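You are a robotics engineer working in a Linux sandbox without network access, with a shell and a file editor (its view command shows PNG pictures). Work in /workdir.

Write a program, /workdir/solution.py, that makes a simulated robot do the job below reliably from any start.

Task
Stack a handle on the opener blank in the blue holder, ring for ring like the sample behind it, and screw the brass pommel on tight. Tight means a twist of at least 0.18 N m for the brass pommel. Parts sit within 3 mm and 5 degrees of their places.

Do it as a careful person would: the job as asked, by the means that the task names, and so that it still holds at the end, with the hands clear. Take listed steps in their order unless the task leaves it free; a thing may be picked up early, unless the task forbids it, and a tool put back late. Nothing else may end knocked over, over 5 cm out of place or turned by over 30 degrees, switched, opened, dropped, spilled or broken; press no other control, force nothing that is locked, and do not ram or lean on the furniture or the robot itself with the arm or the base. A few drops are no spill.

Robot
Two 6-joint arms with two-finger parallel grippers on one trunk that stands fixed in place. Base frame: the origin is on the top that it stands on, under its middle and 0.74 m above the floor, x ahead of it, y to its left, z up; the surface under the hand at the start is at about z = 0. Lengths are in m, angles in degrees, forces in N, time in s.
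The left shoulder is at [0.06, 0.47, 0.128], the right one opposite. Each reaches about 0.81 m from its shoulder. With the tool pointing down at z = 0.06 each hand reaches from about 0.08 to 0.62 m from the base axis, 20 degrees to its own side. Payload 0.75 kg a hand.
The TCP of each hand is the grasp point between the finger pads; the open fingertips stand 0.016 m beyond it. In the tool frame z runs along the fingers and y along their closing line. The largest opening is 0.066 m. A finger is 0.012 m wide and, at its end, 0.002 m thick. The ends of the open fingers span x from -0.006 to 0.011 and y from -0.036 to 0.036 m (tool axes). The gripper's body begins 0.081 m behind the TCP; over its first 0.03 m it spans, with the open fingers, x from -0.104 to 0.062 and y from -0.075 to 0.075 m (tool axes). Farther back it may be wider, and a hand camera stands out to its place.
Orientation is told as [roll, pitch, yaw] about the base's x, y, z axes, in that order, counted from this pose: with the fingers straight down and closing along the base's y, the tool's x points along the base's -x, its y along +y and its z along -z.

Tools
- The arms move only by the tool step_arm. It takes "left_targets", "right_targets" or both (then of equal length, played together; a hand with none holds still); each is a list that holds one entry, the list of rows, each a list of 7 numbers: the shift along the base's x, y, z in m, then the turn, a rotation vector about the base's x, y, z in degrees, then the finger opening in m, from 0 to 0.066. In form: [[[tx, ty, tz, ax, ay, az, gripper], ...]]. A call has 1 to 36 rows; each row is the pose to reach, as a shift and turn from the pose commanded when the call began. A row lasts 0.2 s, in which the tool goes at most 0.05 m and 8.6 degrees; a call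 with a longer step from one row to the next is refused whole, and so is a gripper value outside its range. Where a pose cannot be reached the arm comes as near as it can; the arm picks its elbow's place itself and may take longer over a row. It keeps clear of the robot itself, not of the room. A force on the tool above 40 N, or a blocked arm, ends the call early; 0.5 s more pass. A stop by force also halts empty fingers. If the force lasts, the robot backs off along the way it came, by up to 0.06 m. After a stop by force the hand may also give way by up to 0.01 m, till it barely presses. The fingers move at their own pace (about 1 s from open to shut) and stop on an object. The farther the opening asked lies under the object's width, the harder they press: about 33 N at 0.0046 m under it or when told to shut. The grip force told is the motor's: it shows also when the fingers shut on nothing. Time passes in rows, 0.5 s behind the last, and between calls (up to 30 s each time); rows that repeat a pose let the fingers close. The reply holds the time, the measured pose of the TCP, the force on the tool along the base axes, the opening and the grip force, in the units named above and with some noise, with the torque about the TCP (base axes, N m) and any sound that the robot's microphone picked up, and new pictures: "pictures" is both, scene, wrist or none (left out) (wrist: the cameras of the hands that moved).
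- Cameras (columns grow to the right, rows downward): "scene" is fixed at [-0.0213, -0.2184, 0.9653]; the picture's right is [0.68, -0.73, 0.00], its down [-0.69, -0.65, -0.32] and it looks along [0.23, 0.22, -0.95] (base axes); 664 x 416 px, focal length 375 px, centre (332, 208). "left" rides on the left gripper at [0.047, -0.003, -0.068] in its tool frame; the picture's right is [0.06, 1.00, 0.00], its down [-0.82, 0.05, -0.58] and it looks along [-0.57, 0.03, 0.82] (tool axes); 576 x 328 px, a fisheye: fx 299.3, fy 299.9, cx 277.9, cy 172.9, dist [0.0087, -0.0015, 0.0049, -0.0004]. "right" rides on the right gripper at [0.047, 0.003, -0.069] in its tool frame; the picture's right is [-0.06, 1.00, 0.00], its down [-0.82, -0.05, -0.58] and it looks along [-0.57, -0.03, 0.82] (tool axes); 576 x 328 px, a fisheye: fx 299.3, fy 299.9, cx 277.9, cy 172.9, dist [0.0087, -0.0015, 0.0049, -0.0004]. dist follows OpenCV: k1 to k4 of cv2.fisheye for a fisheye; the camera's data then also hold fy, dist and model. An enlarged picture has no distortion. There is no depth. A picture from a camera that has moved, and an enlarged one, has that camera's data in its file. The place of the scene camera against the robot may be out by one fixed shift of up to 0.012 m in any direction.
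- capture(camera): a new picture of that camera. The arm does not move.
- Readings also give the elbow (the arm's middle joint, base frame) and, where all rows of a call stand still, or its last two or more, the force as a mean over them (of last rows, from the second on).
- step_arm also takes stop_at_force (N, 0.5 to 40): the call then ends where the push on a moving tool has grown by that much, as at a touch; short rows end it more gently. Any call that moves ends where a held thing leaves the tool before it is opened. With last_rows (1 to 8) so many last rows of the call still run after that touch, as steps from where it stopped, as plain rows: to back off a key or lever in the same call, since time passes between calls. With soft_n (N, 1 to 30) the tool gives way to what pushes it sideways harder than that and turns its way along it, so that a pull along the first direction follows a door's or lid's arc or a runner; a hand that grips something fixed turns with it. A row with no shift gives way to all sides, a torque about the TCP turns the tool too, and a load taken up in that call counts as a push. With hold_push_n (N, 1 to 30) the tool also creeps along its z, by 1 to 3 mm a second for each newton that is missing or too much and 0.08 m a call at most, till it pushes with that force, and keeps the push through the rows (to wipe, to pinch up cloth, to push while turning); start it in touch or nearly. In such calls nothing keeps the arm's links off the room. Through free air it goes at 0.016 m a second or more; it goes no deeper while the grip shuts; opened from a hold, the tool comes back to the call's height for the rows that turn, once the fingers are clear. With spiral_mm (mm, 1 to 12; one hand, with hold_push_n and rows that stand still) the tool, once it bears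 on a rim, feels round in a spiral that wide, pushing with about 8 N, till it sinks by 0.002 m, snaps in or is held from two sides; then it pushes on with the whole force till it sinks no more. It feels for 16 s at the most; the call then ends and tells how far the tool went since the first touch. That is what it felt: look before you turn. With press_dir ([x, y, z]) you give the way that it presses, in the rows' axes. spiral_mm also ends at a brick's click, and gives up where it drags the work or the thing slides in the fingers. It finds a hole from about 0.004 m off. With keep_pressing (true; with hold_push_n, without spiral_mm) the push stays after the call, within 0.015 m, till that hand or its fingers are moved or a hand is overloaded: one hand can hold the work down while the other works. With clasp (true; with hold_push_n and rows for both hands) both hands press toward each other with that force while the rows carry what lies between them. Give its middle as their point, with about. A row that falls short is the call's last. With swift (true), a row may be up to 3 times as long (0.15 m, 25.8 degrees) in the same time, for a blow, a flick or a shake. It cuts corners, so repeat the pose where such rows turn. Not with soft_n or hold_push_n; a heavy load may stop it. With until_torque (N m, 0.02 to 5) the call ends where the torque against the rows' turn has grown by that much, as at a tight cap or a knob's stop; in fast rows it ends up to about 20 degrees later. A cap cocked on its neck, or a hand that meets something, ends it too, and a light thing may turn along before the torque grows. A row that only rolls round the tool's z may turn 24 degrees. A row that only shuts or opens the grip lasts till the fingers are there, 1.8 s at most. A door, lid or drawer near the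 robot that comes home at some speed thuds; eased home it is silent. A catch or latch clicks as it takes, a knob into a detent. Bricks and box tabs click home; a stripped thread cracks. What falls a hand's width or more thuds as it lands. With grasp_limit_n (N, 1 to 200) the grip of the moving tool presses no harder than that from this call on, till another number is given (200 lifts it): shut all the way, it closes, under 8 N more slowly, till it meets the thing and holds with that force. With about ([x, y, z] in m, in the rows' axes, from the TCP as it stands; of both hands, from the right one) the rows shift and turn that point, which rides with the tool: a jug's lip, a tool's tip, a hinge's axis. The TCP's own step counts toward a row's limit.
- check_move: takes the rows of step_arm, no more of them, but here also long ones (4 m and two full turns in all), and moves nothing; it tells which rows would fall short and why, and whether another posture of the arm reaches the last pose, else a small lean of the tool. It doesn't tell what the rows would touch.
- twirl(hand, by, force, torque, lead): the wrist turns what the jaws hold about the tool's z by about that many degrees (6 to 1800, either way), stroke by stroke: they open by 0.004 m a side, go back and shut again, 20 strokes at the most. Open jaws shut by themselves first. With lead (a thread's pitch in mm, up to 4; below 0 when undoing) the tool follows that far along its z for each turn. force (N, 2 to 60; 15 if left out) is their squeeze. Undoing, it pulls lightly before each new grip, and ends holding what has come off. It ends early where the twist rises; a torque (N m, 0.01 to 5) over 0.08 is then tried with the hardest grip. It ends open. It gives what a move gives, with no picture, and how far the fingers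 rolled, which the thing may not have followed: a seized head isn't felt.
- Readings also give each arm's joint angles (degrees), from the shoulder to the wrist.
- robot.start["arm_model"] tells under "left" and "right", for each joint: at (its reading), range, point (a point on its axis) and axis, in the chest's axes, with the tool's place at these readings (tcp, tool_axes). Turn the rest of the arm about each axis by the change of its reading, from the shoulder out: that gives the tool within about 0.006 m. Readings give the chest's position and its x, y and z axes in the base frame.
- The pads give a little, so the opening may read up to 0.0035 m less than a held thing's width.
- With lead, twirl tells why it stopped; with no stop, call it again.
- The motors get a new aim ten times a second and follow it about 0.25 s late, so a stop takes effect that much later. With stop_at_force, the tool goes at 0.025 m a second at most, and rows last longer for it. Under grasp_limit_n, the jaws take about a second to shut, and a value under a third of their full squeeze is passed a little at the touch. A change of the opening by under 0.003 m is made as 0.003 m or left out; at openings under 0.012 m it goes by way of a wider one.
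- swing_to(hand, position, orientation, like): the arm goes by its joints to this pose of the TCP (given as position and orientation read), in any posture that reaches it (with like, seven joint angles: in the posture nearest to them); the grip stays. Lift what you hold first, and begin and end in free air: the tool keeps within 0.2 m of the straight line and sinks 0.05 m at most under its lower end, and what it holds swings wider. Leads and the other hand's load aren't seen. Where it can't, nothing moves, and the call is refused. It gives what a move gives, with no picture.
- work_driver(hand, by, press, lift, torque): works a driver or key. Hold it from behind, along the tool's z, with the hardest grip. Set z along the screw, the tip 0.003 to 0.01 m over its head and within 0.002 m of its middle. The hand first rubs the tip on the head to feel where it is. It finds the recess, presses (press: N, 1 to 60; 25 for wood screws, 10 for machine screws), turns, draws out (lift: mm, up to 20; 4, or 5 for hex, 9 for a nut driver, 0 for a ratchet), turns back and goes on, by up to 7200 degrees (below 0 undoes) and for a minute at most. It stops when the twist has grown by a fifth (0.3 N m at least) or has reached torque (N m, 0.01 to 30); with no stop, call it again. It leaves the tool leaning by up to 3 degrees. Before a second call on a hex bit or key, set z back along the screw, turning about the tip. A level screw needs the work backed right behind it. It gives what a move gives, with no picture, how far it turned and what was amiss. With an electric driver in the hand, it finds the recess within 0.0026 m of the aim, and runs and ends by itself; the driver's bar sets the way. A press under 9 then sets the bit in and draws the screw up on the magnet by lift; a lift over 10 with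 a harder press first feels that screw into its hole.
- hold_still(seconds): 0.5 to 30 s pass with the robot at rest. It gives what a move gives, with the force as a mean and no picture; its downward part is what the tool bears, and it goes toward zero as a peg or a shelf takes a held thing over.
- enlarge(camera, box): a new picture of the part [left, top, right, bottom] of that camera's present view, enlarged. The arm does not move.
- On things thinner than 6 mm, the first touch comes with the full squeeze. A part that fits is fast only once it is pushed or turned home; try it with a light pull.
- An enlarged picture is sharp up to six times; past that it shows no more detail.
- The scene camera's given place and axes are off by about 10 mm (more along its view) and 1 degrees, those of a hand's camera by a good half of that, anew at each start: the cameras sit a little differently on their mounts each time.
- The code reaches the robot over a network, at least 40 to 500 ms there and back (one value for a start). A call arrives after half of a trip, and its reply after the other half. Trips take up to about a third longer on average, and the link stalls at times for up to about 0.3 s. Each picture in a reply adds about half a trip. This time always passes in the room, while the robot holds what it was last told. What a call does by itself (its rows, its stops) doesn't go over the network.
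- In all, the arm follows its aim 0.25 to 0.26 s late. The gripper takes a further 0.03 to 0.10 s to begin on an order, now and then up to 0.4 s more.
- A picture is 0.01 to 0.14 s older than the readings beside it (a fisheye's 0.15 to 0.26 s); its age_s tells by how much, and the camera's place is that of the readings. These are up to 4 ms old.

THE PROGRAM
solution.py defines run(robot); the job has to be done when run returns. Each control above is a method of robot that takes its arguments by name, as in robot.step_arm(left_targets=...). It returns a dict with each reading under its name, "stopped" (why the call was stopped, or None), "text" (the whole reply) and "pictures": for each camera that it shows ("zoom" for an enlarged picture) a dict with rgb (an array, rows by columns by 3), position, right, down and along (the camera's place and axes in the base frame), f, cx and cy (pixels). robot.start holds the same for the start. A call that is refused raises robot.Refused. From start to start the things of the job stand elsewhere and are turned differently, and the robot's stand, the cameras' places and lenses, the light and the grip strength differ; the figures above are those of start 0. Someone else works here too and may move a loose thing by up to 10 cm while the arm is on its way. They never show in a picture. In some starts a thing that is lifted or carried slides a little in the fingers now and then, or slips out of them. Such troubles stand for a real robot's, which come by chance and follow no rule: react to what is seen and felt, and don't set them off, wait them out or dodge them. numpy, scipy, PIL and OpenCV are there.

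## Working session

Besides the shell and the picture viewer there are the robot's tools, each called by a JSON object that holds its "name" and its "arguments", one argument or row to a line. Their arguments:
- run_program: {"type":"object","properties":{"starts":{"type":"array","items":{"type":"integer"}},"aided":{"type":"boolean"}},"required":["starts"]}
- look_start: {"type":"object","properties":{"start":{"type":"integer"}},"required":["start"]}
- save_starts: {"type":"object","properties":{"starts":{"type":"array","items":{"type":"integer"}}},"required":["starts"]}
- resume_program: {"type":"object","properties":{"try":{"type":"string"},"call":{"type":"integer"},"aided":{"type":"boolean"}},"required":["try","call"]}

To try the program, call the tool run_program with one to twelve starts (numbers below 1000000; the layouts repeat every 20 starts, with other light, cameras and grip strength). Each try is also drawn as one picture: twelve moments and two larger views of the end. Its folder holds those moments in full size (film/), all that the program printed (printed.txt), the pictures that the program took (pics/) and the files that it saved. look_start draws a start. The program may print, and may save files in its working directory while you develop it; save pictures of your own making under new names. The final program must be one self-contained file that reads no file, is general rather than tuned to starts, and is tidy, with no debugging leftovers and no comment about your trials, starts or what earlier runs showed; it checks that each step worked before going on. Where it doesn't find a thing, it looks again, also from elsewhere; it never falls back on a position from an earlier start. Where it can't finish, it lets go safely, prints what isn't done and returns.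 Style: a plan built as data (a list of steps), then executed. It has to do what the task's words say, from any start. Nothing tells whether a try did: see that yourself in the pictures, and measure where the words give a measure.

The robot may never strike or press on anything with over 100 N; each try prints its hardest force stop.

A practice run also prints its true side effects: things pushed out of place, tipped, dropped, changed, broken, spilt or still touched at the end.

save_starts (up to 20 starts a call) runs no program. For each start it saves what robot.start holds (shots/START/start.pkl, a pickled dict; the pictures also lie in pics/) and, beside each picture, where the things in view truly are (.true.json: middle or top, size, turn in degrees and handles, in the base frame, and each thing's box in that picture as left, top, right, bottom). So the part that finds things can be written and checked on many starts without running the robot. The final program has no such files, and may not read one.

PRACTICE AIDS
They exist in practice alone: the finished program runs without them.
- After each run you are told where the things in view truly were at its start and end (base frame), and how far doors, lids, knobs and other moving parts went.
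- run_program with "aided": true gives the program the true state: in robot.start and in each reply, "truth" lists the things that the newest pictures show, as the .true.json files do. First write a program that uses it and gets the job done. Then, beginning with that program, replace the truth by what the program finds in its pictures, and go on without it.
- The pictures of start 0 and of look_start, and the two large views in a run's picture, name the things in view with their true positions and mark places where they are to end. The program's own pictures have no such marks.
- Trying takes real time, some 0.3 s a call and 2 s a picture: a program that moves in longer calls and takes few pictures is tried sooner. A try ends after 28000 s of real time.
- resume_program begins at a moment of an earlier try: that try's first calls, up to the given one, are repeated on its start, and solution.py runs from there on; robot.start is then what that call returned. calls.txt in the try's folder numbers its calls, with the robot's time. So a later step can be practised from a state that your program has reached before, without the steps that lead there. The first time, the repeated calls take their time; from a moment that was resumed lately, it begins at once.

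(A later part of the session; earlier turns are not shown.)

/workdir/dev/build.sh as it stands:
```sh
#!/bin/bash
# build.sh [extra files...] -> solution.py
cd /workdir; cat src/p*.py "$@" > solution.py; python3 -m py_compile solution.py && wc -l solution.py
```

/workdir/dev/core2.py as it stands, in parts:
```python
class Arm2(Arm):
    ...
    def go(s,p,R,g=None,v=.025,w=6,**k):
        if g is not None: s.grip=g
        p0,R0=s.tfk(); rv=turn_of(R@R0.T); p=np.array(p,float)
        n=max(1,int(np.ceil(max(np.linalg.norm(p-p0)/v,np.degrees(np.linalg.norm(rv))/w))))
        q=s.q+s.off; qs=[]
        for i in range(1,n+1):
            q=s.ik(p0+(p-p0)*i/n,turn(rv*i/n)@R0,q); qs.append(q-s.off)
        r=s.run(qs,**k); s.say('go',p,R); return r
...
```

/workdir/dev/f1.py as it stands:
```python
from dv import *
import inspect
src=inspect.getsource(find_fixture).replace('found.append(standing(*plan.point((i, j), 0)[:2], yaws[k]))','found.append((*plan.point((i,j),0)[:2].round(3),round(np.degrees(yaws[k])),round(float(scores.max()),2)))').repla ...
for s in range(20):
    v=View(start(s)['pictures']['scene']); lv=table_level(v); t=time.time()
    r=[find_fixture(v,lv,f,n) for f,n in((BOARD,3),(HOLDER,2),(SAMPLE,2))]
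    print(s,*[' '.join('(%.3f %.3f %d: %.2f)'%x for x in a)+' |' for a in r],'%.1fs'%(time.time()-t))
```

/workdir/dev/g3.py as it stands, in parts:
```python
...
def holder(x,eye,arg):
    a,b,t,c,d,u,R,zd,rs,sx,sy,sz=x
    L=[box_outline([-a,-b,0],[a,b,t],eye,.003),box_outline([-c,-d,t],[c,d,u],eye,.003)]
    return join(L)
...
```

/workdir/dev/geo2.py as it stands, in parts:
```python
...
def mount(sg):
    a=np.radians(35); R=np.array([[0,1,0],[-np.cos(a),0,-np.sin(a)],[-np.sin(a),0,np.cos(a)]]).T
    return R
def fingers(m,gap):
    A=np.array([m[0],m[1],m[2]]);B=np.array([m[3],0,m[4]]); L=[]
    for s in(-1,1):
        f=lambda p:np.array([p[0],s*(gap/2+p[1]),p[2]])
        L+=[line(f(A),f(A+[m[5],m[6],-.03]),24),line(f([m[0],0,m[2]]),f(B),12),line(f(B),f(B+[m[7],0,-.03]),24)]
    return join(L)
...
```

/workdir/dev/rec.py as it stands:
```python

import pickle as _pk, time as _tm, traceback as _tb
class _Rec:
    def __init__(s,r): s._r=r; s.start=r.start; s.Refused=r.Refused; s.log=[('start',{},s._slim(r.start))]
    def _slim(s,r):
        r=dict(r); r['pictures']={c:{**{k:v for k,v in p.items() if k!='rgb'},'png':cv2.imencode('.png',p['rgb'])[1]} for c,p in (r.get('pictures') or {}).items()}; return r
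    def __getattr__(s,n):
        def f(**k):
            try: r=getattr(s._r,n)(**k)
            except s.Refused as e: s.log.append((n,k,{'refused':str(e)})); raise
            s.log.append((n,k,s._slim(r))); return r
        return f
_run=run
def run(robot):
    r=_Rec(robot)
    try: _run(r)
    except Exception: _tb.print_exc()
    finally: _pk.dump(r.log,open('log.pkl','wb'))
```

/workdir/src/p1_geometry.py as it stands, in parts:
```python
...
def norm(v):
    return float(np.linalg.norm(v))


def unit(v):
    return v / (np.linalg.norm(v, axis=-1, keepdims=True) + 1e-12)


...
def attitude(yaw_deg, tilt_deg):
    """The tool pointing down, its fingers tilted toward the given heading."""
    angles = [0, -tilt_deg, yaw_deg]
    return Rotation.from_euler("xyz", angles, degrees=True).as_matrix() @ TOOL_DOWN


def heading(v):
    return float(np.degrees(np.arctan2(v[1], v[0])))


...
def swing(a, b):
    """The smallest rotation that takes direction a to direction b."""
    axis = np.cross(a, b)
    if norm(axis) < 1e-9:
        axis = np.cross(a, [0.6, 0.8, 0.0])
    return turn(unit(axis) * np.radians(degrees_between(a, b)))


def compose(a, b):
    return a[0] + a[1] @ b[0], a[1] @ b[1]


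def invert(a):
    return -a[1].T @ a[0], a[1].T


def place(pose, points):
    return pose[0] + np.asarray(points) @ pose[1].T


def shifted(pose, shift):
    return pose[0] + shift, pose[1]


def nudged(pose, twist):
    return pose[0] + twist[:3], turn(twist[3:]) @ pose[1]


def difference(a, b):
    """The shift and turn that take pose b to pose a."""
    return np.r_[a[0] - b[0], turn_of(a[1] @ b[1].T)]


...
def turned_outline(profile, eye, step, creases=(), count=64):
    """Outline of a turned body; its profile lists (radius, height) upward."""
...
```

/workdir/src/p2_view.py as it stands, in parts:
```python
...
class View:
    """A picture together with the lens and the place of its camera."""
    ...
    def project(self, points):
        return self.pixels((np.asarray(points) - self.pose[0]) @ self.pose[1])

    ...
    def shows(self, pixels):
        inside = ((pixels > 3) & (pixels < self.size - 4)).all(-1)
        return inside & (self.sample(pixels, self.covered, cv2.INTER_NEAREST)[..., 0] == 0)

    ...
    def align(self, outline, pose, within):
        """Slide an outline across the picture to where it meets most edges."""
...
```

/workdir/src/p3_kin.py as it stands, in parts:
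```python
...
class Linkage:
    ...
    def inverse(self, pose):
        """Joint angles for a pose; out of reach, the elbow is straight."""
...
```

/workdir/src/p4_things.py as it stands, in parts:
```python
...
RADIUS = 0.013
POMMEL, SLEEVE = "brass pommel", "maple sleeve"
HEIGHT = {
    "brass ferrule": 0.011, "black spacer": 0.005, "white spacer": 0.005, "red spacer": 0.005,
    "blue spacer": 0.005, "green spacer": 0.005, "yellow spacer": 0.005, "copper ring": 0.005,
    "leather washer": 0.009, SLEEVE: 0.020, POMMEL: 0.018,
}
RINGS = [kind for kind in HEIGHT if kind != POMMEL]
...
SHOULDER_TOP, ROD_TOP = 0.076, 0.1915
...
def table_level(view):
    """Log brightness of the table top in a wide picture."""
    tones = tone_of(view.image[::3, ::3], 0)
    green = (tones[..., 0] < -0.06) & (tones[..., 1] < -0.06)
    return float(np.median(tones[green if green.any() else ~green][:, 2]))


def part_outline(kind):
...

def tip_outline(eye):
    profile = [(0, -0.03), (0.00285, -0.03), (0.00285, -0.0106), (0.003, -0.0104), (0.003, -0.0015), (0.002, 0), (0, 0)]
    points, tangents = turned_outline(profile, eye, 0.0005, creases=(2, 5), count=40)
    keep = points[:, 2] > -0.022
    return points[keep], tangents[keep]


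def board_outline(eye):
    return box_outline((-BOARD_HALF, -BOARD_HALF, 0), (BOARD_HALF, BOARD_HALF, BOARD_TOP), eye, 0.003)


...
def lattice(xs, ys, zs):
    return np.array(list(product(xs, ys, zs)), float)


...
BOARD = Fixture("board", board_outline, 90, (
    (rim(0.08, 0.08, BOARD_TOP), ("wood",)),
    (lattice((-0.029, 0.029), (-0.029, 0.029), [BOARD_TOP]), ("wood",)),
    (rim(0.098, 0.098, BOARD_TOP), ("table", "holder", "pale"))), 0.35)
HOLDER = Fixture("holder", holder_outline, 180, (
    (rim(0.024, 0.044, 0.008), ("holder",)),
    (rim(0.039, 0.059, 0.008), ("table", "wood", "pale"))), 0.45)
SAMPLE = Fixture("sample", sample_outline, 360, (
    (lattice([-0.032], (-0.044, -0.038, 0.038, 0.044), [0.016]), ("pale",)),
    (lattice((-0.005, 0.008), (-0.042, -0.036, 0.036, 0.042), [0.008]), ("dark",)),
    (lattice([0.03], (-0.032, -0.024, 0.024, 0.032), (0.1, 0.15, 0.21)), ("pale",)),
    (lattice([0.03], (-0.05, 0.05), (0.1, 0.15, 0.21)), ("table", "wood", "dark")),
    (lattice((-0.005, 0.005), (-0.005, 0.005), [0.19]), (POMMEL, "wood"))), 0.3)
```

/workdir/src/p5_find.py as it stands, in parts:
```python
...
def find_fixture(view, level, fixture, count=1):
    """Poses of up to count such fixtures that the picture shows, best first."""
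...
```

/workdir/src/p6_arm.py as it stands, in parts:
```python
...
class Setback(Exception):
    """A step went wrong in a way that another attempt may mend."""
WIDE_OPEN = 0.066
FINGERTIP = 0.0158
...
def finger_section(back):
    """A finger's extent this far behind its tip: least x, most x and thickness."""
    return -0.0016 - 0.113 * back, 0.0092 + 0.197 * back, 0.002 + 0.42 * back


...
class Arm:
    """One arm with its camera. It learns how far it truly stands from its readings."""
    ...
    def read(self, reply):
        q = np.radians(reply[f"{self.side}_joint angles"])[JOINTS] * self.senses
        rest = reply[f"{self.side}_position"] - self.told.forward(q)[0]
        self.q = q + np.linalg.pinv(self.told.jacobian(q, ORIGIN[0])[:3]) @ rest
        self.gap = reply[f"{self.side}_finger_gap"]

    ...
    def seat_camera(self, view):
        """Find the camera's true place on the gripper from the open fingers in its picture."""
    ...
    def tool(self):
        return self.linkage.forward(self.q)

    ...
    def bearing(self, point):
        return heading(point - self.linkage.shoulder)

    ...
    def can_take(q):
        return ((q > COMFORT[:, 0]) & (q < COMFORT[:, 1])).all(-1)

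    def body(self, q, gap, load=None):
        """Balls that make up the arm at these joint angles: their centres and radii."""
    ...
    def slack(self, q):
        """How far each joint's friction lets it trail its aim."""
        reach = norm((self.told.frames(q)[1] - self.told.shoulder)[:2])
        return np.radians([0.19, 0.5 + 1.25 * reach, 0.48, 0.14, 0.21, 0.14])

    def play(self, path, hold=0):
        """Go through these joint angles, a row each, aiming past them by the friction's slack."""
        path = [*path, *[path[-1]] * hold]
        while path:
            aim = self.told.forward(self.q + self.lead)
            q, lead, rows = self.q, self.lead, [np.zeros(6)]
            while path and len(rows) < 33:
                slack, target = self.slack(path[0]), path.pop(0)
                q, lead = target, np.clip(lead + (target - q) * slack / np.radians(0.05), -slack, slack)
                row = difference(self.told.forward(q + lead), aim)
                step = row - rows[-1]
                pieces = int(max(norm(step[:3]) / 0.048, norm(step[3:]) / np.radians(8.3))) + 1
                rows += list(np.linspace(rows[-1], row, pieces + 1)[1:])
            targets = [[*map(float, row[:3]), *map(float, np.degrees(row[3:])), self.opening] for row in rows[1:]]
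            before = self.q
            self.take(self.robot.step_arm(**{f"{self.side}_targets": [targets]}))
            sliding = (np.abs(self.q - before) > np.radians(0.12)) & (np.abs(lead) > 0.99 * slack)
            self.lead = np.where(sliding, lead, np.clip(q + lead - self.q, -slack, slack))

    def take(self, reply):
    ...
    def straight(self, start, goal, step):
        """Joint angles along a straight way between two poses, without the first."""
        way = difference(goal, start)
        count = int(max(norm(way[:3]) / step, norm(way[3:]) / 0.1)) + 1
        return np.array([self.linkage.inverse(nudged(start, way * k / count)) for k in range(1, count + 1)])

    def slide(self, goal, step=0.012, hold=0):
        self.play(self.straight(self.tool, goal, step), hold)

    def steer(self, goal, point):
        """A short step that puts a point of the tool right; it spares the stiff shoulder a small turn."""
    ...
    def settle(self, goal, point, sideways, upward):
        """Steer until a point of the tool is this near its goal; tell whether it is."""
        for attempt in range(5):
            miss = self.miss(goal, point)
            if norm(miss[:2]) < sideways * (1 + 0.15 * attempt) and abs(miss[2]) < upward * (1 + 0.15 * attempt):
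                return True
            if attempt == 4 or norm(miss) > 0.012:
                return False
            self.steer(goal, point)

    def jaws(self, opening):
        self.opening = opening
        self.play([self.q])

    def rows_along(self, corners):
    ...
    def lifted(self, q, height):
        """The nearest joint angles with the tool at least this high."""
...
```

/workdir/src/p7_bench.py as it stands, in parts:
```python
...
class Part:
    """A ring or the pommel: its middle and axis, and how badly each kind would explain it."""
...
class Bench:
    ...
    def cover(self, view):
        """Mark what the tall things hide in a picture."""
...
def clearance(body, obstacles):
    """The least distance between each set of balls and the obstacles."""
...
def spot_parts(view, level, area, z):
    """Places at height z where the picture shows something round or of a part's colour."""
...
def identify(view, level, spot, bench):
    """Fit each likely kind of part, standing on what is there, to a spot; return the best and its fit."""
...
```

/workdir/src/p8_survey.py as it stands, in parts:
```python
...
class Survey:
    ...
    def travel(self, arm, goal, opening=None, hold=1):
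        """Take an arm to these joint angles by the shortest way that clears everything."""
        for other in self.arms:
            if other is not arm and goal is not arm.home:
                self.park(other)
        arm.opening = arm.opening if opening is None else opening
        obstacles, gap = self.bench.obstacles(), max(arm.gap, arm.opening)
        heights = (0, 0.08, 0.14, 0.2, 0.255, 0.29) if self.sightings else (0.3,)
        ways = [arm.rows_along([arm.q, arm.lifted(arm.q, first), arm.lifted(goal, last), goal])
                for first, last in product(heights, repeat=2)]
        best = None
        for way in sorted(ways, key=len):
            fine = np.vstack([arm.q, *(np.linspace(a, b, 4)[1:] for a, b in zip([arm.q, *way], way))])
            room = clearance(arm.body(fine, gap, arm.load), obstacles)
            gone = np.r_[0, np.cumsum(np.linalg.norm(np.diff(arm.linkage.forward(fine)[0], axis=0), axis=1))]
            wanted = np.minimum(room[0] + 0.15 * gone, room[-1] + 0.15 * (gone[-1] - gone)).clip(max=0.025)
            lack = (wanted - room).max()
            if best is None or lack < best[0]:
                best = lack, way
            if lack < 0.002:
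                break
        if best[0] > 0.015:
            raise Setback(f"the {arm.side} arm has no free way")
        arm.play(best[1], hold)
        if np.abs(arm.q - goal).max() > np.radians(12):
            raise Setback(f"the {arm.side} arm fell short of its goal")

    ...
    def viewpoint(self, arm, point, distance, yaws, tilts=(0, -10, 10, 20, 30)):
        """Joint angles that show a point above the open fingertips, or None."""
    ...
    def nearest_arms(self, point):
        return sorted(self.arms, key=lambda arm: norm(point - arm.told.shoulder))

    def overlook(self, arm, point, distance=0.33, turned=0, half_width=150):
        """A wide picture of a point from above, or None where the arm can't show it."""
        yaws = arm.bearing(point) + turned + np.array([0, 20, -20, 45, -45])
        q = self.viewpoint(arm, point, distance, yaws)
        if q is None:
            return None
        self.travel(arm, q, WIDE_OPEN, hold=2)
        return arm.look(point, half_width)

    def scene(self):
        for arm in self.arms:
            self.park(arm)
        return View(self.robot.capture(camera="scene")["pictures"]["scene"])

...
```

```bash
cd /workdir/src; python3 - <<'E'
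s=open('p6_arm.py').read()
s=s.replace('''    def play(self, path, hold=0):
        """Go through these joint angles, a row each, aiming past them by the friction's slack."""''','''    def play(self, path, hold=0, free=True):
        """Go through these joint angles, a row each, aiming past them by the friction's slack.

        In free air the joints end up trailing their aim by just that slack; in touch, by more.
        """''')
s=s.replace('''            self.lead = np.where(sliding, lead, np.clip(q + lead - self.q, -slack, slack))
''','''            self.lead = q + lead - self.q
            if free:
                self.lead = np.where(sliding, lead, self.lead.clip(-slack, slack))
''')
s=s.replace('''    def slide(self, goal, step=0.012, hold=0):
        self.play(self.straight(self.tool, goal, step), hold)
''','''    def slide(self, *goals, step=0.012, hold=0, free=False):
        ways = [self.straight(start, goal, step) for start, goal in zip([self.tool, *goals], goals)]
        self.play(np.vstack(ways), hold, free)
''')
s=s.replace('''        for attempt in range(5):
            miss = self.miss(goal, point)
            if norm(miss[:2]) < sideways * (1 + 0.15 * attempt) and abs(miss[2]) < upward * (1 + 0.15 * attempt):
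                return True
            if attempt == 4 or norm(miss) > 0.012:
                return False
            self.steer(goal, point)
''','''        last = 0.01
        for attempt in range(6):
            miss, lenience = self.miss(goal, point), 1 + 0.15 * attempt
            if norm(miss[:2]) < sideways * lenience and abs(miss[2]) < upward * lenience:
                return True
            if attempt == 5 or miss[2] > max(0.0025, 0.8 * last):
                return False
            last = abs(miss[2])
            self.steer(goal, point)
''')
s=s.replace('''        self.play([self.q])
''','''        self.play([self.q], free=False)
''')
s=s.replace('''q, lead = target, np.clip(lead + (target - q) * slack / np.radians(0.05), -slack, slack)''','''q, lead = target, np.clip(lead + (target - q) * slack / np.radians(0.05), -slack, slack)''')
open('p6_arm.py','w').write(s)
s=open('p4_things.py').read()
a=s.index('def tip_outline'); b=s.index('def board_outline')
s=s[:a]+'''def tip_outline(bare):
    """The rod's threaded end, of which this length stands out of the stack."""
    profile = [(0, -0.03), (0.00285, -0.03), (0.00285, -0.0106), (0.003, -0.0104), (0.003, -0.0015), (0.002, 0), (0, 0)]

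    def outline(eye):
        points, tangents = turned_outline(profile, eye, 0.0005, creases=(2, 5), count=40)
        keep = points[:, 2] > -min(0.022, bare - 0.001)
        return points[keep], tangents[keep]
    return outline


'''+s[b:]
open('p4_things.py','w').write(s)
s=open('p8_survey.py').read()
s=s.replace("distance=0.33, turned=0, half_width=150","distance=0.38, turned=0, half_width=160")
s=s.replace("arm.play(best[1], hold)","arm.play(best[1], hold, free=hold > 0)")
s+='''    def sweep(self, first):
        """Wide pictures from either hand: of these points, then of the whole table."""
        others = [np.array([x, y, 0]) for x, y in product((0.25, 0.42, 0.1), (0, 0.22, -0.22))]
        for point in [*first, *others]:
            for arm in self.nearest_arms(point):
                view = self.overlook(arm, point, 0.42)
                if view is not None:
                    yield arm, view
                    break

    def seat_cameras(self):
        for arm in self.arms:
            if not arm.seat_camera(View(self.robot.start["pictures"][arm.side])):
                self.travel(arm, arm.lifted(arm.home + [0.4 * np.sign(-arm.told.shoulder[1]), 0, 0, 0, 0, 0], 0.3), WIDE_OPEN, 2)
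                if not arm.seat_camera(View(self.robot.capture(camera=arm.side)["pictures"][arm.side])):
                    raise Setback(f"the {arm.side} camera doesn't show its fingers")

    def find_fixtures(self):
        """Place the boards, the holder and the sample roughly."""
        bench = self.bench

        def search(view, level):
            for pose in find_fixture(view, level, BOARD, 2):
                if len(bench.boards) < 2 and all(norm(pose[0] - board[0]) > 0.15 for board in bench.boards):
                    bench.boards.append(pose)
            bench.holder = bench.holder or next(iter(find_fixture(view, level, HOLDER)), None)
            bench.sample = bench.sample or next(iter(find_fixture(view, level, SAMPLE)), None)
            if bench.holder is not None:
                bench.tip = bench.holder[0] + ROD_TOP * UP
            return len(bench.boards) == 2 and bench.holder is not None and bench.sample is not None

        if search(self.scene(), self.scene_level):
            return
        between = [np.mean([board[0] for board in bench.boards], axis=0)] if bench.boards else []
        if not any(search(view, arm.level) for arm, view in self.sweep(between)):
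            raise Setback("the boards, the holder and the sample aren't all to be seen")

    def note_parts(self, arm, view, point, within):
        """Bring the list of parts up to date with what a hand's picture shows round a point."""
        bench = self.bench
        bench.cover(view)
        area = np.array([point[:2] - within, point[:2] + within])
        found = [identify(view, arm.level, spot, bench) for spot in spot_parts(view, arm.level, area, 0.021)]
        found = [part for part, fit in found if part is not None and fit.seen > 0.6 and fit.support > 0.25]

        def stays(part):
            round_it = view.project(part.pose[0] + lattice((-0.015, 0.015), (-0.015, 0.015), [0]))
            in_view = view.shows(round_it).all() and np.abs(part.pose[0] - point)[:2].max() < within - 0.015
            return not in_view and all(norm((part.pose[0] - other.pose[0])[:2]) > 0.02 for other in found)

        bench.parts = [*filter(stays, bench.parts), *found]

    def survey_board(self, index, arm, distance, turned):
        board = self.bench.boards[index]
        view = self.overlook(arm, board[0], distance, turned)
        pose = view and self.sight(arm, view, BOARD, board)
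        if pose is None:
            return False
        self.bench.boards[index], arm.level = pose, table_level(view)
        self.note_parts(arm, view, pose[0], 0.2)
        return True

    def survey_holder(self, arm, turned):
        bench = self.bench
        view = self.overlook(arm, bench.holder[0], 0.38, turned, 70)
        pose = view and self.sight(arm, view, HOLDER, bench.holder)
        if pose is None:
            return False
        bench.holder, bench.tip = pose, pose[0] + ROD_TOP * UP
        return True

    def survey_with(self, side):
        """Show an arm its board from two sides, and the holder."""
        arm = next(arm for arm in self.arms if arm.side == side)
        index = int(np.argmin([norm(board[0] - arm.told.shoulder) for board in self.bench.boards]))
        for look, ways in ((lambda way: self.survey_board(index, arm, *way), [(0.38, -35), (0.42, 0), (0.38, 60)]),
                           (lambda way: self.survey_holder(arm, way), [0, 50, -50]),
                           (lambda way: self.survey_board(index, arm, *way), [(0.29, 35), (0.35, 35), (0.38, -60)])):
            if not any(map(look, ways)):
                raise Setback(f"the {side} hand's camera doesn't find its board or the holder")

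    def face(self, pose, turned):
        """A hand's picture of an upright handle from the front, or None."""
        middle = pose[0] + 0.125 * UP
        yaws = heading(pose[1][:, 0]) + turned + np.array([0, 15, -15, 30, -30])
        for arm in self.nearest_arms(middle):
            q = self.viewpoint(arm, middle, 0.26, yaws, (30, 20, 10))
            if q is not None:
                self.travel(arm, q, WIDE_OPEN, hold=2)
                return arm, arm.look(middle, 135)
        return None, None

'''
open('p8_survey.py','w').write(s)
E
cat > p9_hands.py <<'E'

# ---------------------------------------------------------------- handling the parts

RING_TILTS = (20, 26, 32, 38, 45)
BACK_OFF = 0.035


@dataclass
class Grasp:
    cost: float
    arm: Arm
    part: Part
    pose: tuple
    opening: float

    @property
    def hover(self):
        return shifted(self.pose, -BACK_OFF * self.pose[1][:, 2])


def holds(kind, tilts):
    """Ways to have a part between the pads: cost, the tool's tilt, and the part's middle in its frame."""
    half = HEIGHT[kind] / 2
    flank = np.linspace(-half, 0.001 if kind == POMMEL else half, 21)
    ways = []
    for tilt, deep in product(tilts, np.arange(0.003, 0.0225, 0.0015)):
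        for across in (0.0005,) if tilt == 0 else (0.004, 0.007):
            x, z = across - flank * np.sin(np.radians(tilt)), deep - flank * np.cos(np.radians(tilt))
            low, high, _ = finger_section(FINGERTIP - z)
            touch = ((z < FINGERTIP) & (x > low) & (x < high)).mean() * np.ptp(flank)
            overhang = (FINGERTIP - deep) * np.cos(np.radians(tilt)) - half
            if touch > 0.0028 and overhang < (-0.002 if tilt == 0 else 0.006):
                cost = (2 * (1 - touch / np.ptp(flank)) + 60 * max(0, overhang - 0.002)
                        + 0.3 * (across > 0.005) + abs(tilt - tilts[0]) / 12)
                ways.append((cost, tilt, np.array([across, 0, deep])))
    return ways


def upright(load, yaw):
    """The tool's attitude, at this heading, that stands a held part upright."""
    axes = attitude(yaw, 0)
    return swing(axes @ load.axis, UP) @ axes


def underside(load):
    return load.pose[0] - load.axis * HEIGHT[load.kind] / 2


def carrying(load, axes, point):
    """The tool's pose that has the middle of the held part's underside at this point."""
    return point - axes @ underside(load), axes


class Hands(Survey):
    """Takes parts up and puts them on the rod."""

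    def rod_approach(self, arm, load):
        """The heading at which an arm best brings a load to the rod, and where it hovers to see both; or None."""
        obstacles, tip = self.bench.obstacles(), self.bench.tip
        for elbow, turned, aside in product(np.radians([42, 28]), (0, 15, -15, 30, -30, 50, -50, 90, -90), (0, 0.01)):
            yaw = arm.bearing(tip) + turned
            axes = upright(load, yaw)
            eye = axes @ (arm.mount[0] - underside(load))
            above = max(0.012, (0.02 - aside) * eye[2] / max(0.02, norm(eye[:2]) - RADIUS))
            hover = carrying(load, axes, tip + above * UP - aside * unit(eye * [1, 1, 0]))
            q = np.array([arm.linkage.inverse(pose) for pose in (hover, carrying(load, axes, tip - 0.004 * UP))])
            if arm.can_take(q).all() and q[0, 2] > elbow and clearance(arm.body(q[0], 0.03), obstacles)[0] > 0.008:
                return yaw, hover
        return None

    def rod_tilts(self, arm, kind, tilts):
        """Those of these tilts with which an arm can bring such a part to the rod."""
        loads = [Part(kind, (np.array([0.002, 0, 0.01]), attitude(0, tilt).T)) for tilt in tilts]
        return [tilt for tilt, load in zip(tilts, loads) if self.rod_approach(arm, load)]

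    def best_grasp(self, arm, part, tilts, all_tilts):
        """The cheapest grasp of a part that the arm can take without touching anything else, or None."""
        centre, level = part.pose[0], abs(part.axis[2]) > 0.99
        supports = np.array(self.bench.supports(centre, 0.004)) + HEIGHT[part.kind] / 2
        error = centre[2] - supports[np.abs(supports - centre[2]).argmin()]
        error = UP * error * (level and abs(error) < 0.005)
        first_yaw = arm.bearing(centre) if level else heading(part.axis)
        axes = [part.axis] if level or part.kind == POMMEL else [part.axis, -part.axis]
        options = []
        for axis, yaw in product(axes, first_yaw + np.arange(0, 360, 12)):
            frames = {tilt: swing(UP, axis) @ attitude(yaw, tilt) for tilt in tilts}
            awkward = {tilt: abs((heading(-frame[:, 0]) - arm.bearing(centre) + 180) % 360 - 180) / 100
                       for tilt, frame in frames.items()}
            options += [(cost + awkward[tilt] + dearer, centre - error - frames[tilt] @ middle, frames[tilt], opening)
                        for cost, tilt, middle in self.holds[part.kind, all_tilts] if tilt in tilts and frames[tilt][2, 2] < -0.5
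                        for dearer, opening in ((0, 0.042), (0.4, 0.034))]
        options.sort(key=lambda option: option[0])
        obstacles, best = self.bench.obstacles(without=part), None
        for first in range(0, len(options), 80):
            if best is not None and best.cost < options[first][0] + 0.1:
                break
            costs, positions, frames, openings = map(np.array, zip(*options[first:first + 80]))
            q, q_mid, q_hover = (arm.linkage.inverse((positions - back * frames[..., 2], frames))
                                 for back in (0, 0.012, BACK_OFF))
            for opening in np.unique(openings):
                rows = np.flatnonzero((openings == opening) & arm.can_take(q) & arm.can_take(q_hover))
                if len(rows):
                    room = np.min([clearance(arm.body(at[rows], gap), obstacles) - spare for at, gap, spare in (
                        (q, opening, 0), (q, 2 * RADIUS, 0), (q_mid, opening, 0), (q_hover, opening, 0.004))], axis=0)
                    total = np.where(room > 0, costs[rows] + 500 * np.maximum(0, 0.0033 - room), np.inf)
                    k = rows[total.argmin()]
                    if total.min() < (np.inf if best is None else best.cost):
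                        best = Grasp(total.min(), arm, part, (positions[k] + error, frames[k]), opening)
        return best

    def inspect(self, arm, part):
        """Measure a part from close by; if it is gone or is something else, say so."""
        bench = self.bench
        view = arm.look(part.pose[0], 105)
        bench.cover(view)
        area = np.array([part.pose[0][:2] - 0.05, part.pose[0][:2] + 0.05])
        spots = sorted(spot_parts(view, arm.level, area, part.top), key=lambda spot: norm(spot - part.pose[0]))
        bench.parts.remove(part)
        for spot in spots[:3]:
            found, fit = identify(view, arm.level, spot, bench)
            if found is None or fit.seen < 0.5:
                continue
            if found.doubt[part.kind] < 25:
                found, fit = self.refine(view, found, fit)
            if fit.support > 0.35:
                bench.parts = [other for other in bench.parts if norm((other.pose[0] - found.pose[0])[:2]) > 0.02] + [found]
                if found.kind == part.kind:
                    return found
        raise Setback(f"the {part.kind} isn't where it was")

    def refine(self, view, part, fit):
        """Fit a part more freely; one that doesn't stand level shows by a better fit at a slant."""
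        outline = part_outline(part.kind)
        level = view.fit(outline, fit.pose, [0.01, 0.01, 0.004, 0.01, 0.01, 0.001], (12, 8, 6, 4, 3, 2, 2),
                         prior=(fit.pose[0], np.eye(3)))
        return replace(part, pose=(level.pose[0], np.eye(3))), level

    def pick(self, grasp, tilts, all_tilts):
        arm = grasp.arm
        for _ in range(4):
            self.travel(arm, arm.linkage.inverse(grasp.hover), grasp.opening)
            part = self.inspect(arm, grasp.part)
            grasp = self.best_grasp(arm, part, tilts, all_tilts)
            if grasp is None:
                raise Setback(f"the {part.kind} can't be reached as it lies")
            change = difference(grasp.hover, arm.tool)
            if norm(change[:3]) < 0.014 and norm(change[3:]) < np.radians(15):
                break
        else:
            raise Setback(f"the {part.kind} doesn't keep its place")
        middle = place(invert(grasp.pose), part.pose[0])
        near = shifted(grasp.pose, 0.002 * UP)
        arm.opening = grasp.opening
        arm.slide(shifted(grasp.pose, -0.018 * grasp.pose[1][:, 2]), near, step=0.009, hold=1)
        try:
            if not arm.settle(near, middle, 0.0015, 0.0012):
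                raise Setback(f"the fingers didn't get down to the {part.kind}")
            arm.steer(grasp.pose, middle)
            arm.jaws(0)
            if not 0.021 < arm.gap < 0.028:
                raise Setback(f"the fingers didn't close on the {part.kind}")
        except Setback:
            arm.jaws(grasp.opening)
            arm.slide(grasp.hover)
            raise
        position, axes = compose(invert(arm.tool), part.pose)
        axis = axes[:, 2] * (1 if part.kind == POMMEL else -np.sign(axes[2, 2]))
        arm.load = Part(part.kind, (position * [1, 0, 1], swing(UP, axis)))
        self.bench.parts.remove(part)
        arm.slide(shifted(arm.tool, 0.03 * UP), step=0.01)

    def measure_load(self, arm, view):
        """Find how the part now lies in the fingers."""
        outline, expected = part_outline(arm.load.kind), compose(arm.tool, arm.load.pose)
        best = None
        for pitch, depth in product((0, 0.2, -0.2, 0.45, -0.45), (0, 0.004, -0.004)):
            start = nudged(expected, np.r_[depth * unit(expected[0] - view.pose[0]), pitch * arm.tool[1][:, 1]])
            fit = view.fit(outline, view.align(outline, start, 0.008)[0], [0.003] * 3 + [0.1] * 3, (12, 8, 6, 4, 3, 2, 2))
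            if best is None or fit.support > best.support + 0.02:
                best = fit
            if best.support > 0.6:
                break
        if best.support < 0.3:
            raise Setback(f"the {arm.load.kind} doesn't show in the fingers")
        arm.load = replace(arm.load, pose=compose(invert(arm.tool), best.pose))
        view.cover(place(best.pose, outline(place(invert(best.pose), view.pose[0]))[0]), 2)

    def measure_tip(self, view):
        """Find the rod's end; the blank has some play in its holder."""
        bench = self.bench
        outline, sight = tip_outline(ROD_TOP - bench.stack_top), unit(bench.tip - view.pose[0])
        fits = []
        for depth in (0, 0.005, -0.005):
            start, _ = view.align(outline, (bench.tip + depth * sight, np.eye(3)), 0.012)
            fits.append(view.fit(outline, start, [0.01, 0.01, 0.002, 0.01, 0.01, 0.001], (8, 6, 4, 3, 2, 2),
                                 prior=(np.r_[start[0][:2], ROD_TOP], np.eye(3))))
        best = max(fits, key=lambda fit: fit.support)
        if best.support < 0.3 or best.seen < 0.7:
            raise Setback("the rod's end doesn't show")
        bench.tip = best.pose[0]

    def line_up(self, arm):
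        """Bring the held part just over the rod's end; return the tool's attitude there."""
        bench = self.bench
        for look in range(3):
            approach = self.rod_approach(arm, arm.load)
            if approach is None:
                raise Setback(f"the {arm.load.kind} can't be brought to the rod as it is held")
            yaw, hover = approach
            change = difference(hover, arm.tool)
            if look and norm(change[:3]) < 0.012 and norm(change[3:]) < np.radians(5):
                break
            self.travel(arm, arm.linkage.inverse(hover), hold=2)
            view = arm.look((bench.tip + place(arm.tool, arm.load.pose[0])) / 2, 100)
            self.measure_load(arm, view)
            self.measure_tip(view)
        axes = upright(arm.load, yaw)
        near = carrying(arm.load, axes, bench.tip + 0.004 * UP)
        arm.slide(shifted(near, 0.005 * UP), near, step=0.007, hold=1, free=True)
        if not arm.settle(near, underside(arm.load), 0.0007, 0.002):
            raise Setback(f"the {arm.load.kind} doesn't come to rest over the rod")
        return axes

    def thread(self, arm):
        """Put the held ring on the rod, lower it to the stack and let it go."""
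        bench, load = self.bench, arm.load
        axes = self.line_up(arm)
        load = arm.load
        entered = carrying(load, axes, bench.tip - 0.0055 * UP)
        arm.slide(entered, step=0.004, hold=1)
        if arm.miss(entered, underside(load))[2] > 0.003:
            arm.slide(shifted(entered, 0.02 * UP))
            raise Setback(f"the {load.kind} caught on the rod's end")
        heights = np.arange(bench.stack_top + 0.002, ROD_TOP - 0.005, 0.001)
        foot = bench.holder[0]
        points = foot + (bench.tip - foot) * heights[:, None] / ROD_TOP
        q = arm.linkage.inverse((points - axes @ underside(load), np.tile(axes, (len(points), 1, 1))))
        barred = ~arm.can_take(q) | (clearance(arm.body(q, 0.022), bench.obstacles()) < 0.002)
        if not barred[-1]:
            lowest = np.flatnonzero(barred).max(initial=-1) + 1
            arm.slide(carrying(load, axes, points[lowest]), step=0.011)
        arm.jaws(0.04)
        arm.load = None
        view = arm.look(np.r_[bench.tip[:2], bench.stack_top + HEIGHT[load.kind]], 90)
        bench.stacked.append(load.kind)
        arm.slide(shifted(arm.tool, 0.035 * unit(axes[:, 0] * [1, 1, 0]) + 0.012 * UP), step=0.02)

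E
cat > ../dev/t1.py <<'E'
def run(robot):
    J=Hands(robot); J.holds={(k,RING_TILTS):holds(k,RING_TILTS) for k in RINGS}
    J.seat_cameras(); J.find_fixtures()
    for side in('left','right'): J.survey_with(side)
    arm,view=J.face(J.bench.sample,0); J.bench.sample=J.sight(arm,view,SAMPLE,J.bench.sample) or J.bench.sample
    print(np.round(J.errors*Arm.ERROR_SPREAD*1000,1)); print([(p.kind,np.round(p.pose[0],3).tolist()) for p in J.bench.parts])
    for kind in ['brass ferrule','black spacer','maple sleeve']:
        G=[]
        for arm in J.arms:
            tl=J.rod_tilts(arm,kind,RING_TILTS)
            G+=[(g,tl) for p in J.bench.parts if p.kind==kind for g in [J.best_grasp(arm,p,tl,RING_TILTS)] if g]
        g,tl=min(G,key=lambda g:g[0].cost); print(kind,g.arm.side,g.cost,tl)
        J.pick(g,tl,RING_TILTS); J.thread(g.arm)
E
cd ../dev; sed -i 's/\*plan.point((i, j), 0)\[:2\], yaws\[k\]))/*grid.point((i, j), 0)[:2], yaws[k]))/; s/\*plan.point((i,j)/*grid.point((i,j)/' f1.py; python3 f1.py | cut -c1-200; ./build.sh dev/t1.py dev/rec.py
```

```text
0 (0.402 0.160 36: 0.51) (0.186 -0.236 6: 0.47) | (0.258 -0.020 0: 0.80) (0.338 0.240 72: 0.14) | (0.466 -0.140 10: 0.35) | 0.3s
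1 (0.074 -0.224 6: 0.95) (0.186 0.196 30: 0.79) (0.606 -0.304 0: 0.28) | (0.190 0.272 108: 0.14) (0.166 -0.032 78: 0.13) | (0.306 -0.112 0: 0.74) | 0.3s
2 (0.186 -0.240 0: 0.93) (0.126 0.172 0: 0.92) | (0.222 -0.016 0: 0.78) (0.106 0.268 18: 0.14) | (0.438 -0.148 0: 0.71) | 0.3s
3 (0.222 0.108 18: 0.87) (0.278 -0.308 66: 0.33) | (0.298 -0.120 0: 0.74) (0.174 0.200 18: 0.13) | (0.510 -0.248 0: 0.48) | 0.3s
4 (0.314 0.236 36: 0.90) (0.298 -0.200 18: 0.89) | (0.310 0.024 0: 0.72) (0.250 0.312 42: 0.13) | (0.518 -0.104 0: 0.78) | 0.3s
5 (0.270 -0.196 30: 0.92) (0.294 0.216 84: 0.77) | (0.246 0.008 0: 0.77) (0.294 0.316 30: 0.14) | (0.454 -0.120 0: 0.78) | 0.3s
6 (0.146 0.176 84: 0.49) (0.114 -0.200 60: 0.45) (0.698 -0.388 54: 0.17) | (0.178 -0.052 0: 0.79) (0.142 0.280 48: 0.15) | (0.390 -0.184 0: 0.72) | 0.3s
7 (0.182 -0.148 30: 0.91) (0.118 0.236 18: 0.88) | (0.142 0.084 0: 0.76) (0.142 0.296 72: 0.14) | (0.354 -0.044 0: 0.78) | 0.3s
8 (0.246 -0.192 30: 0.90) (0.174 0.184 0: 0.63) (0.666 0.200 48: 0.16) | (0.226 0.020 174: 0.23) (0.154 0.276 18: 0.15) | (0.394 -0.108 0: 0.86) | 0.3s
9 (0.342 0.200 54: 0.90) (0.202 -0.204 6: 0.72) | (0.258 0.020 0: 0.78) (0.422 0.240 66: 0.15) | (0.466 -0.112 0: 0.35) | 0.3s
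10 (0.190 -0.220 36: 0.97) (0.134 0.236 12: 0.93) | (0.174 0.004 0: 0.76) (0.250 -0.304 18: 0.13) | (-0.034 0.140 180: 0.83) | 0.3s
11 (0.386 0.120 72: 0.76) (0.342 -0.236 84: 0.60) | (0.282 -0.040 0: 0.77) (0.394 0.128 162: 0.16) | (0.502 -0.176 0: 0.33) | 0.3s
12 (0.330 0.248 30: 0.95) (0.302 -0.144 0: 0.91) | (0.298 0.052 0: 0.78) (0.270 0.320 42: 0.15) | (0.510 -0.076 0: 0.81) | 0.3s
13 (0.246 -0.124 0: 0.90) (0.182 0.264 60: 0.90) (0.666 -0.332 0: 0.12) | (0.202 0.052 0: 0.77) (0.190 0.352 18: 0.15) | (0.410 -0.076 0: 0.82) | 0.3s
14 (0.182 0.232 36: 0.93) (0.254 -0.168 12: 0.92) | (0.258 0.044 0: 0.71) (0.114 0.256 144: 0.13) | (0.466 -0.084 0: 0.68) | 0.2s
15 (0.166 0.192 60: 0.40) (0.262 -0.176 0: 0.33) | (0.222 -0.012 0: 0.77) (0.158 0.288 18: 0.14) | (0.434 -0.140 0: 0.80) | 0.3s
16 (0.374 0.160 18: 0.62) (0.170 -0.188 78: 0.40) (0.666 0.048 0: 0.13) | (0.206 -0.012 0: 0.79) (0.386 0.248 162: 0.15) | (-0.078 -0.480 80: 0.16) (0.426 -0.160 350: 0.14) | 0.3s
17 (0.286 -0.060 78: 0.95) (0.310 0.328 54: 0.89) (0.314 -0.184 78: 0.14) | (0.266 0.104 0: 0.71) (0.326 0.416 18: 0.13) | (0.474 -0.028 0: 0.87) | 0.2s
18 (0.118 0.196 18: 0.94) (0.230 -0.240 12: 0.90) (0.662 0.080 0: 0.13) | (0.202 -0.012 0: 0.78) (0.138 0.280 108: 0.14) | (0.418 -0.144 0: 0.79) | 0.2s
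19 (0.150 -0.196 84: 0.93) (0.122 0.180 60: 0.92) (0.686 -0.404 42: 0.13) | (0.206 -0.008 0: 0.76) (0.114 0.260 72: 0.13) | (0.414 -0.140 0: 0.82) | 0.2s
1432 solution.py
```

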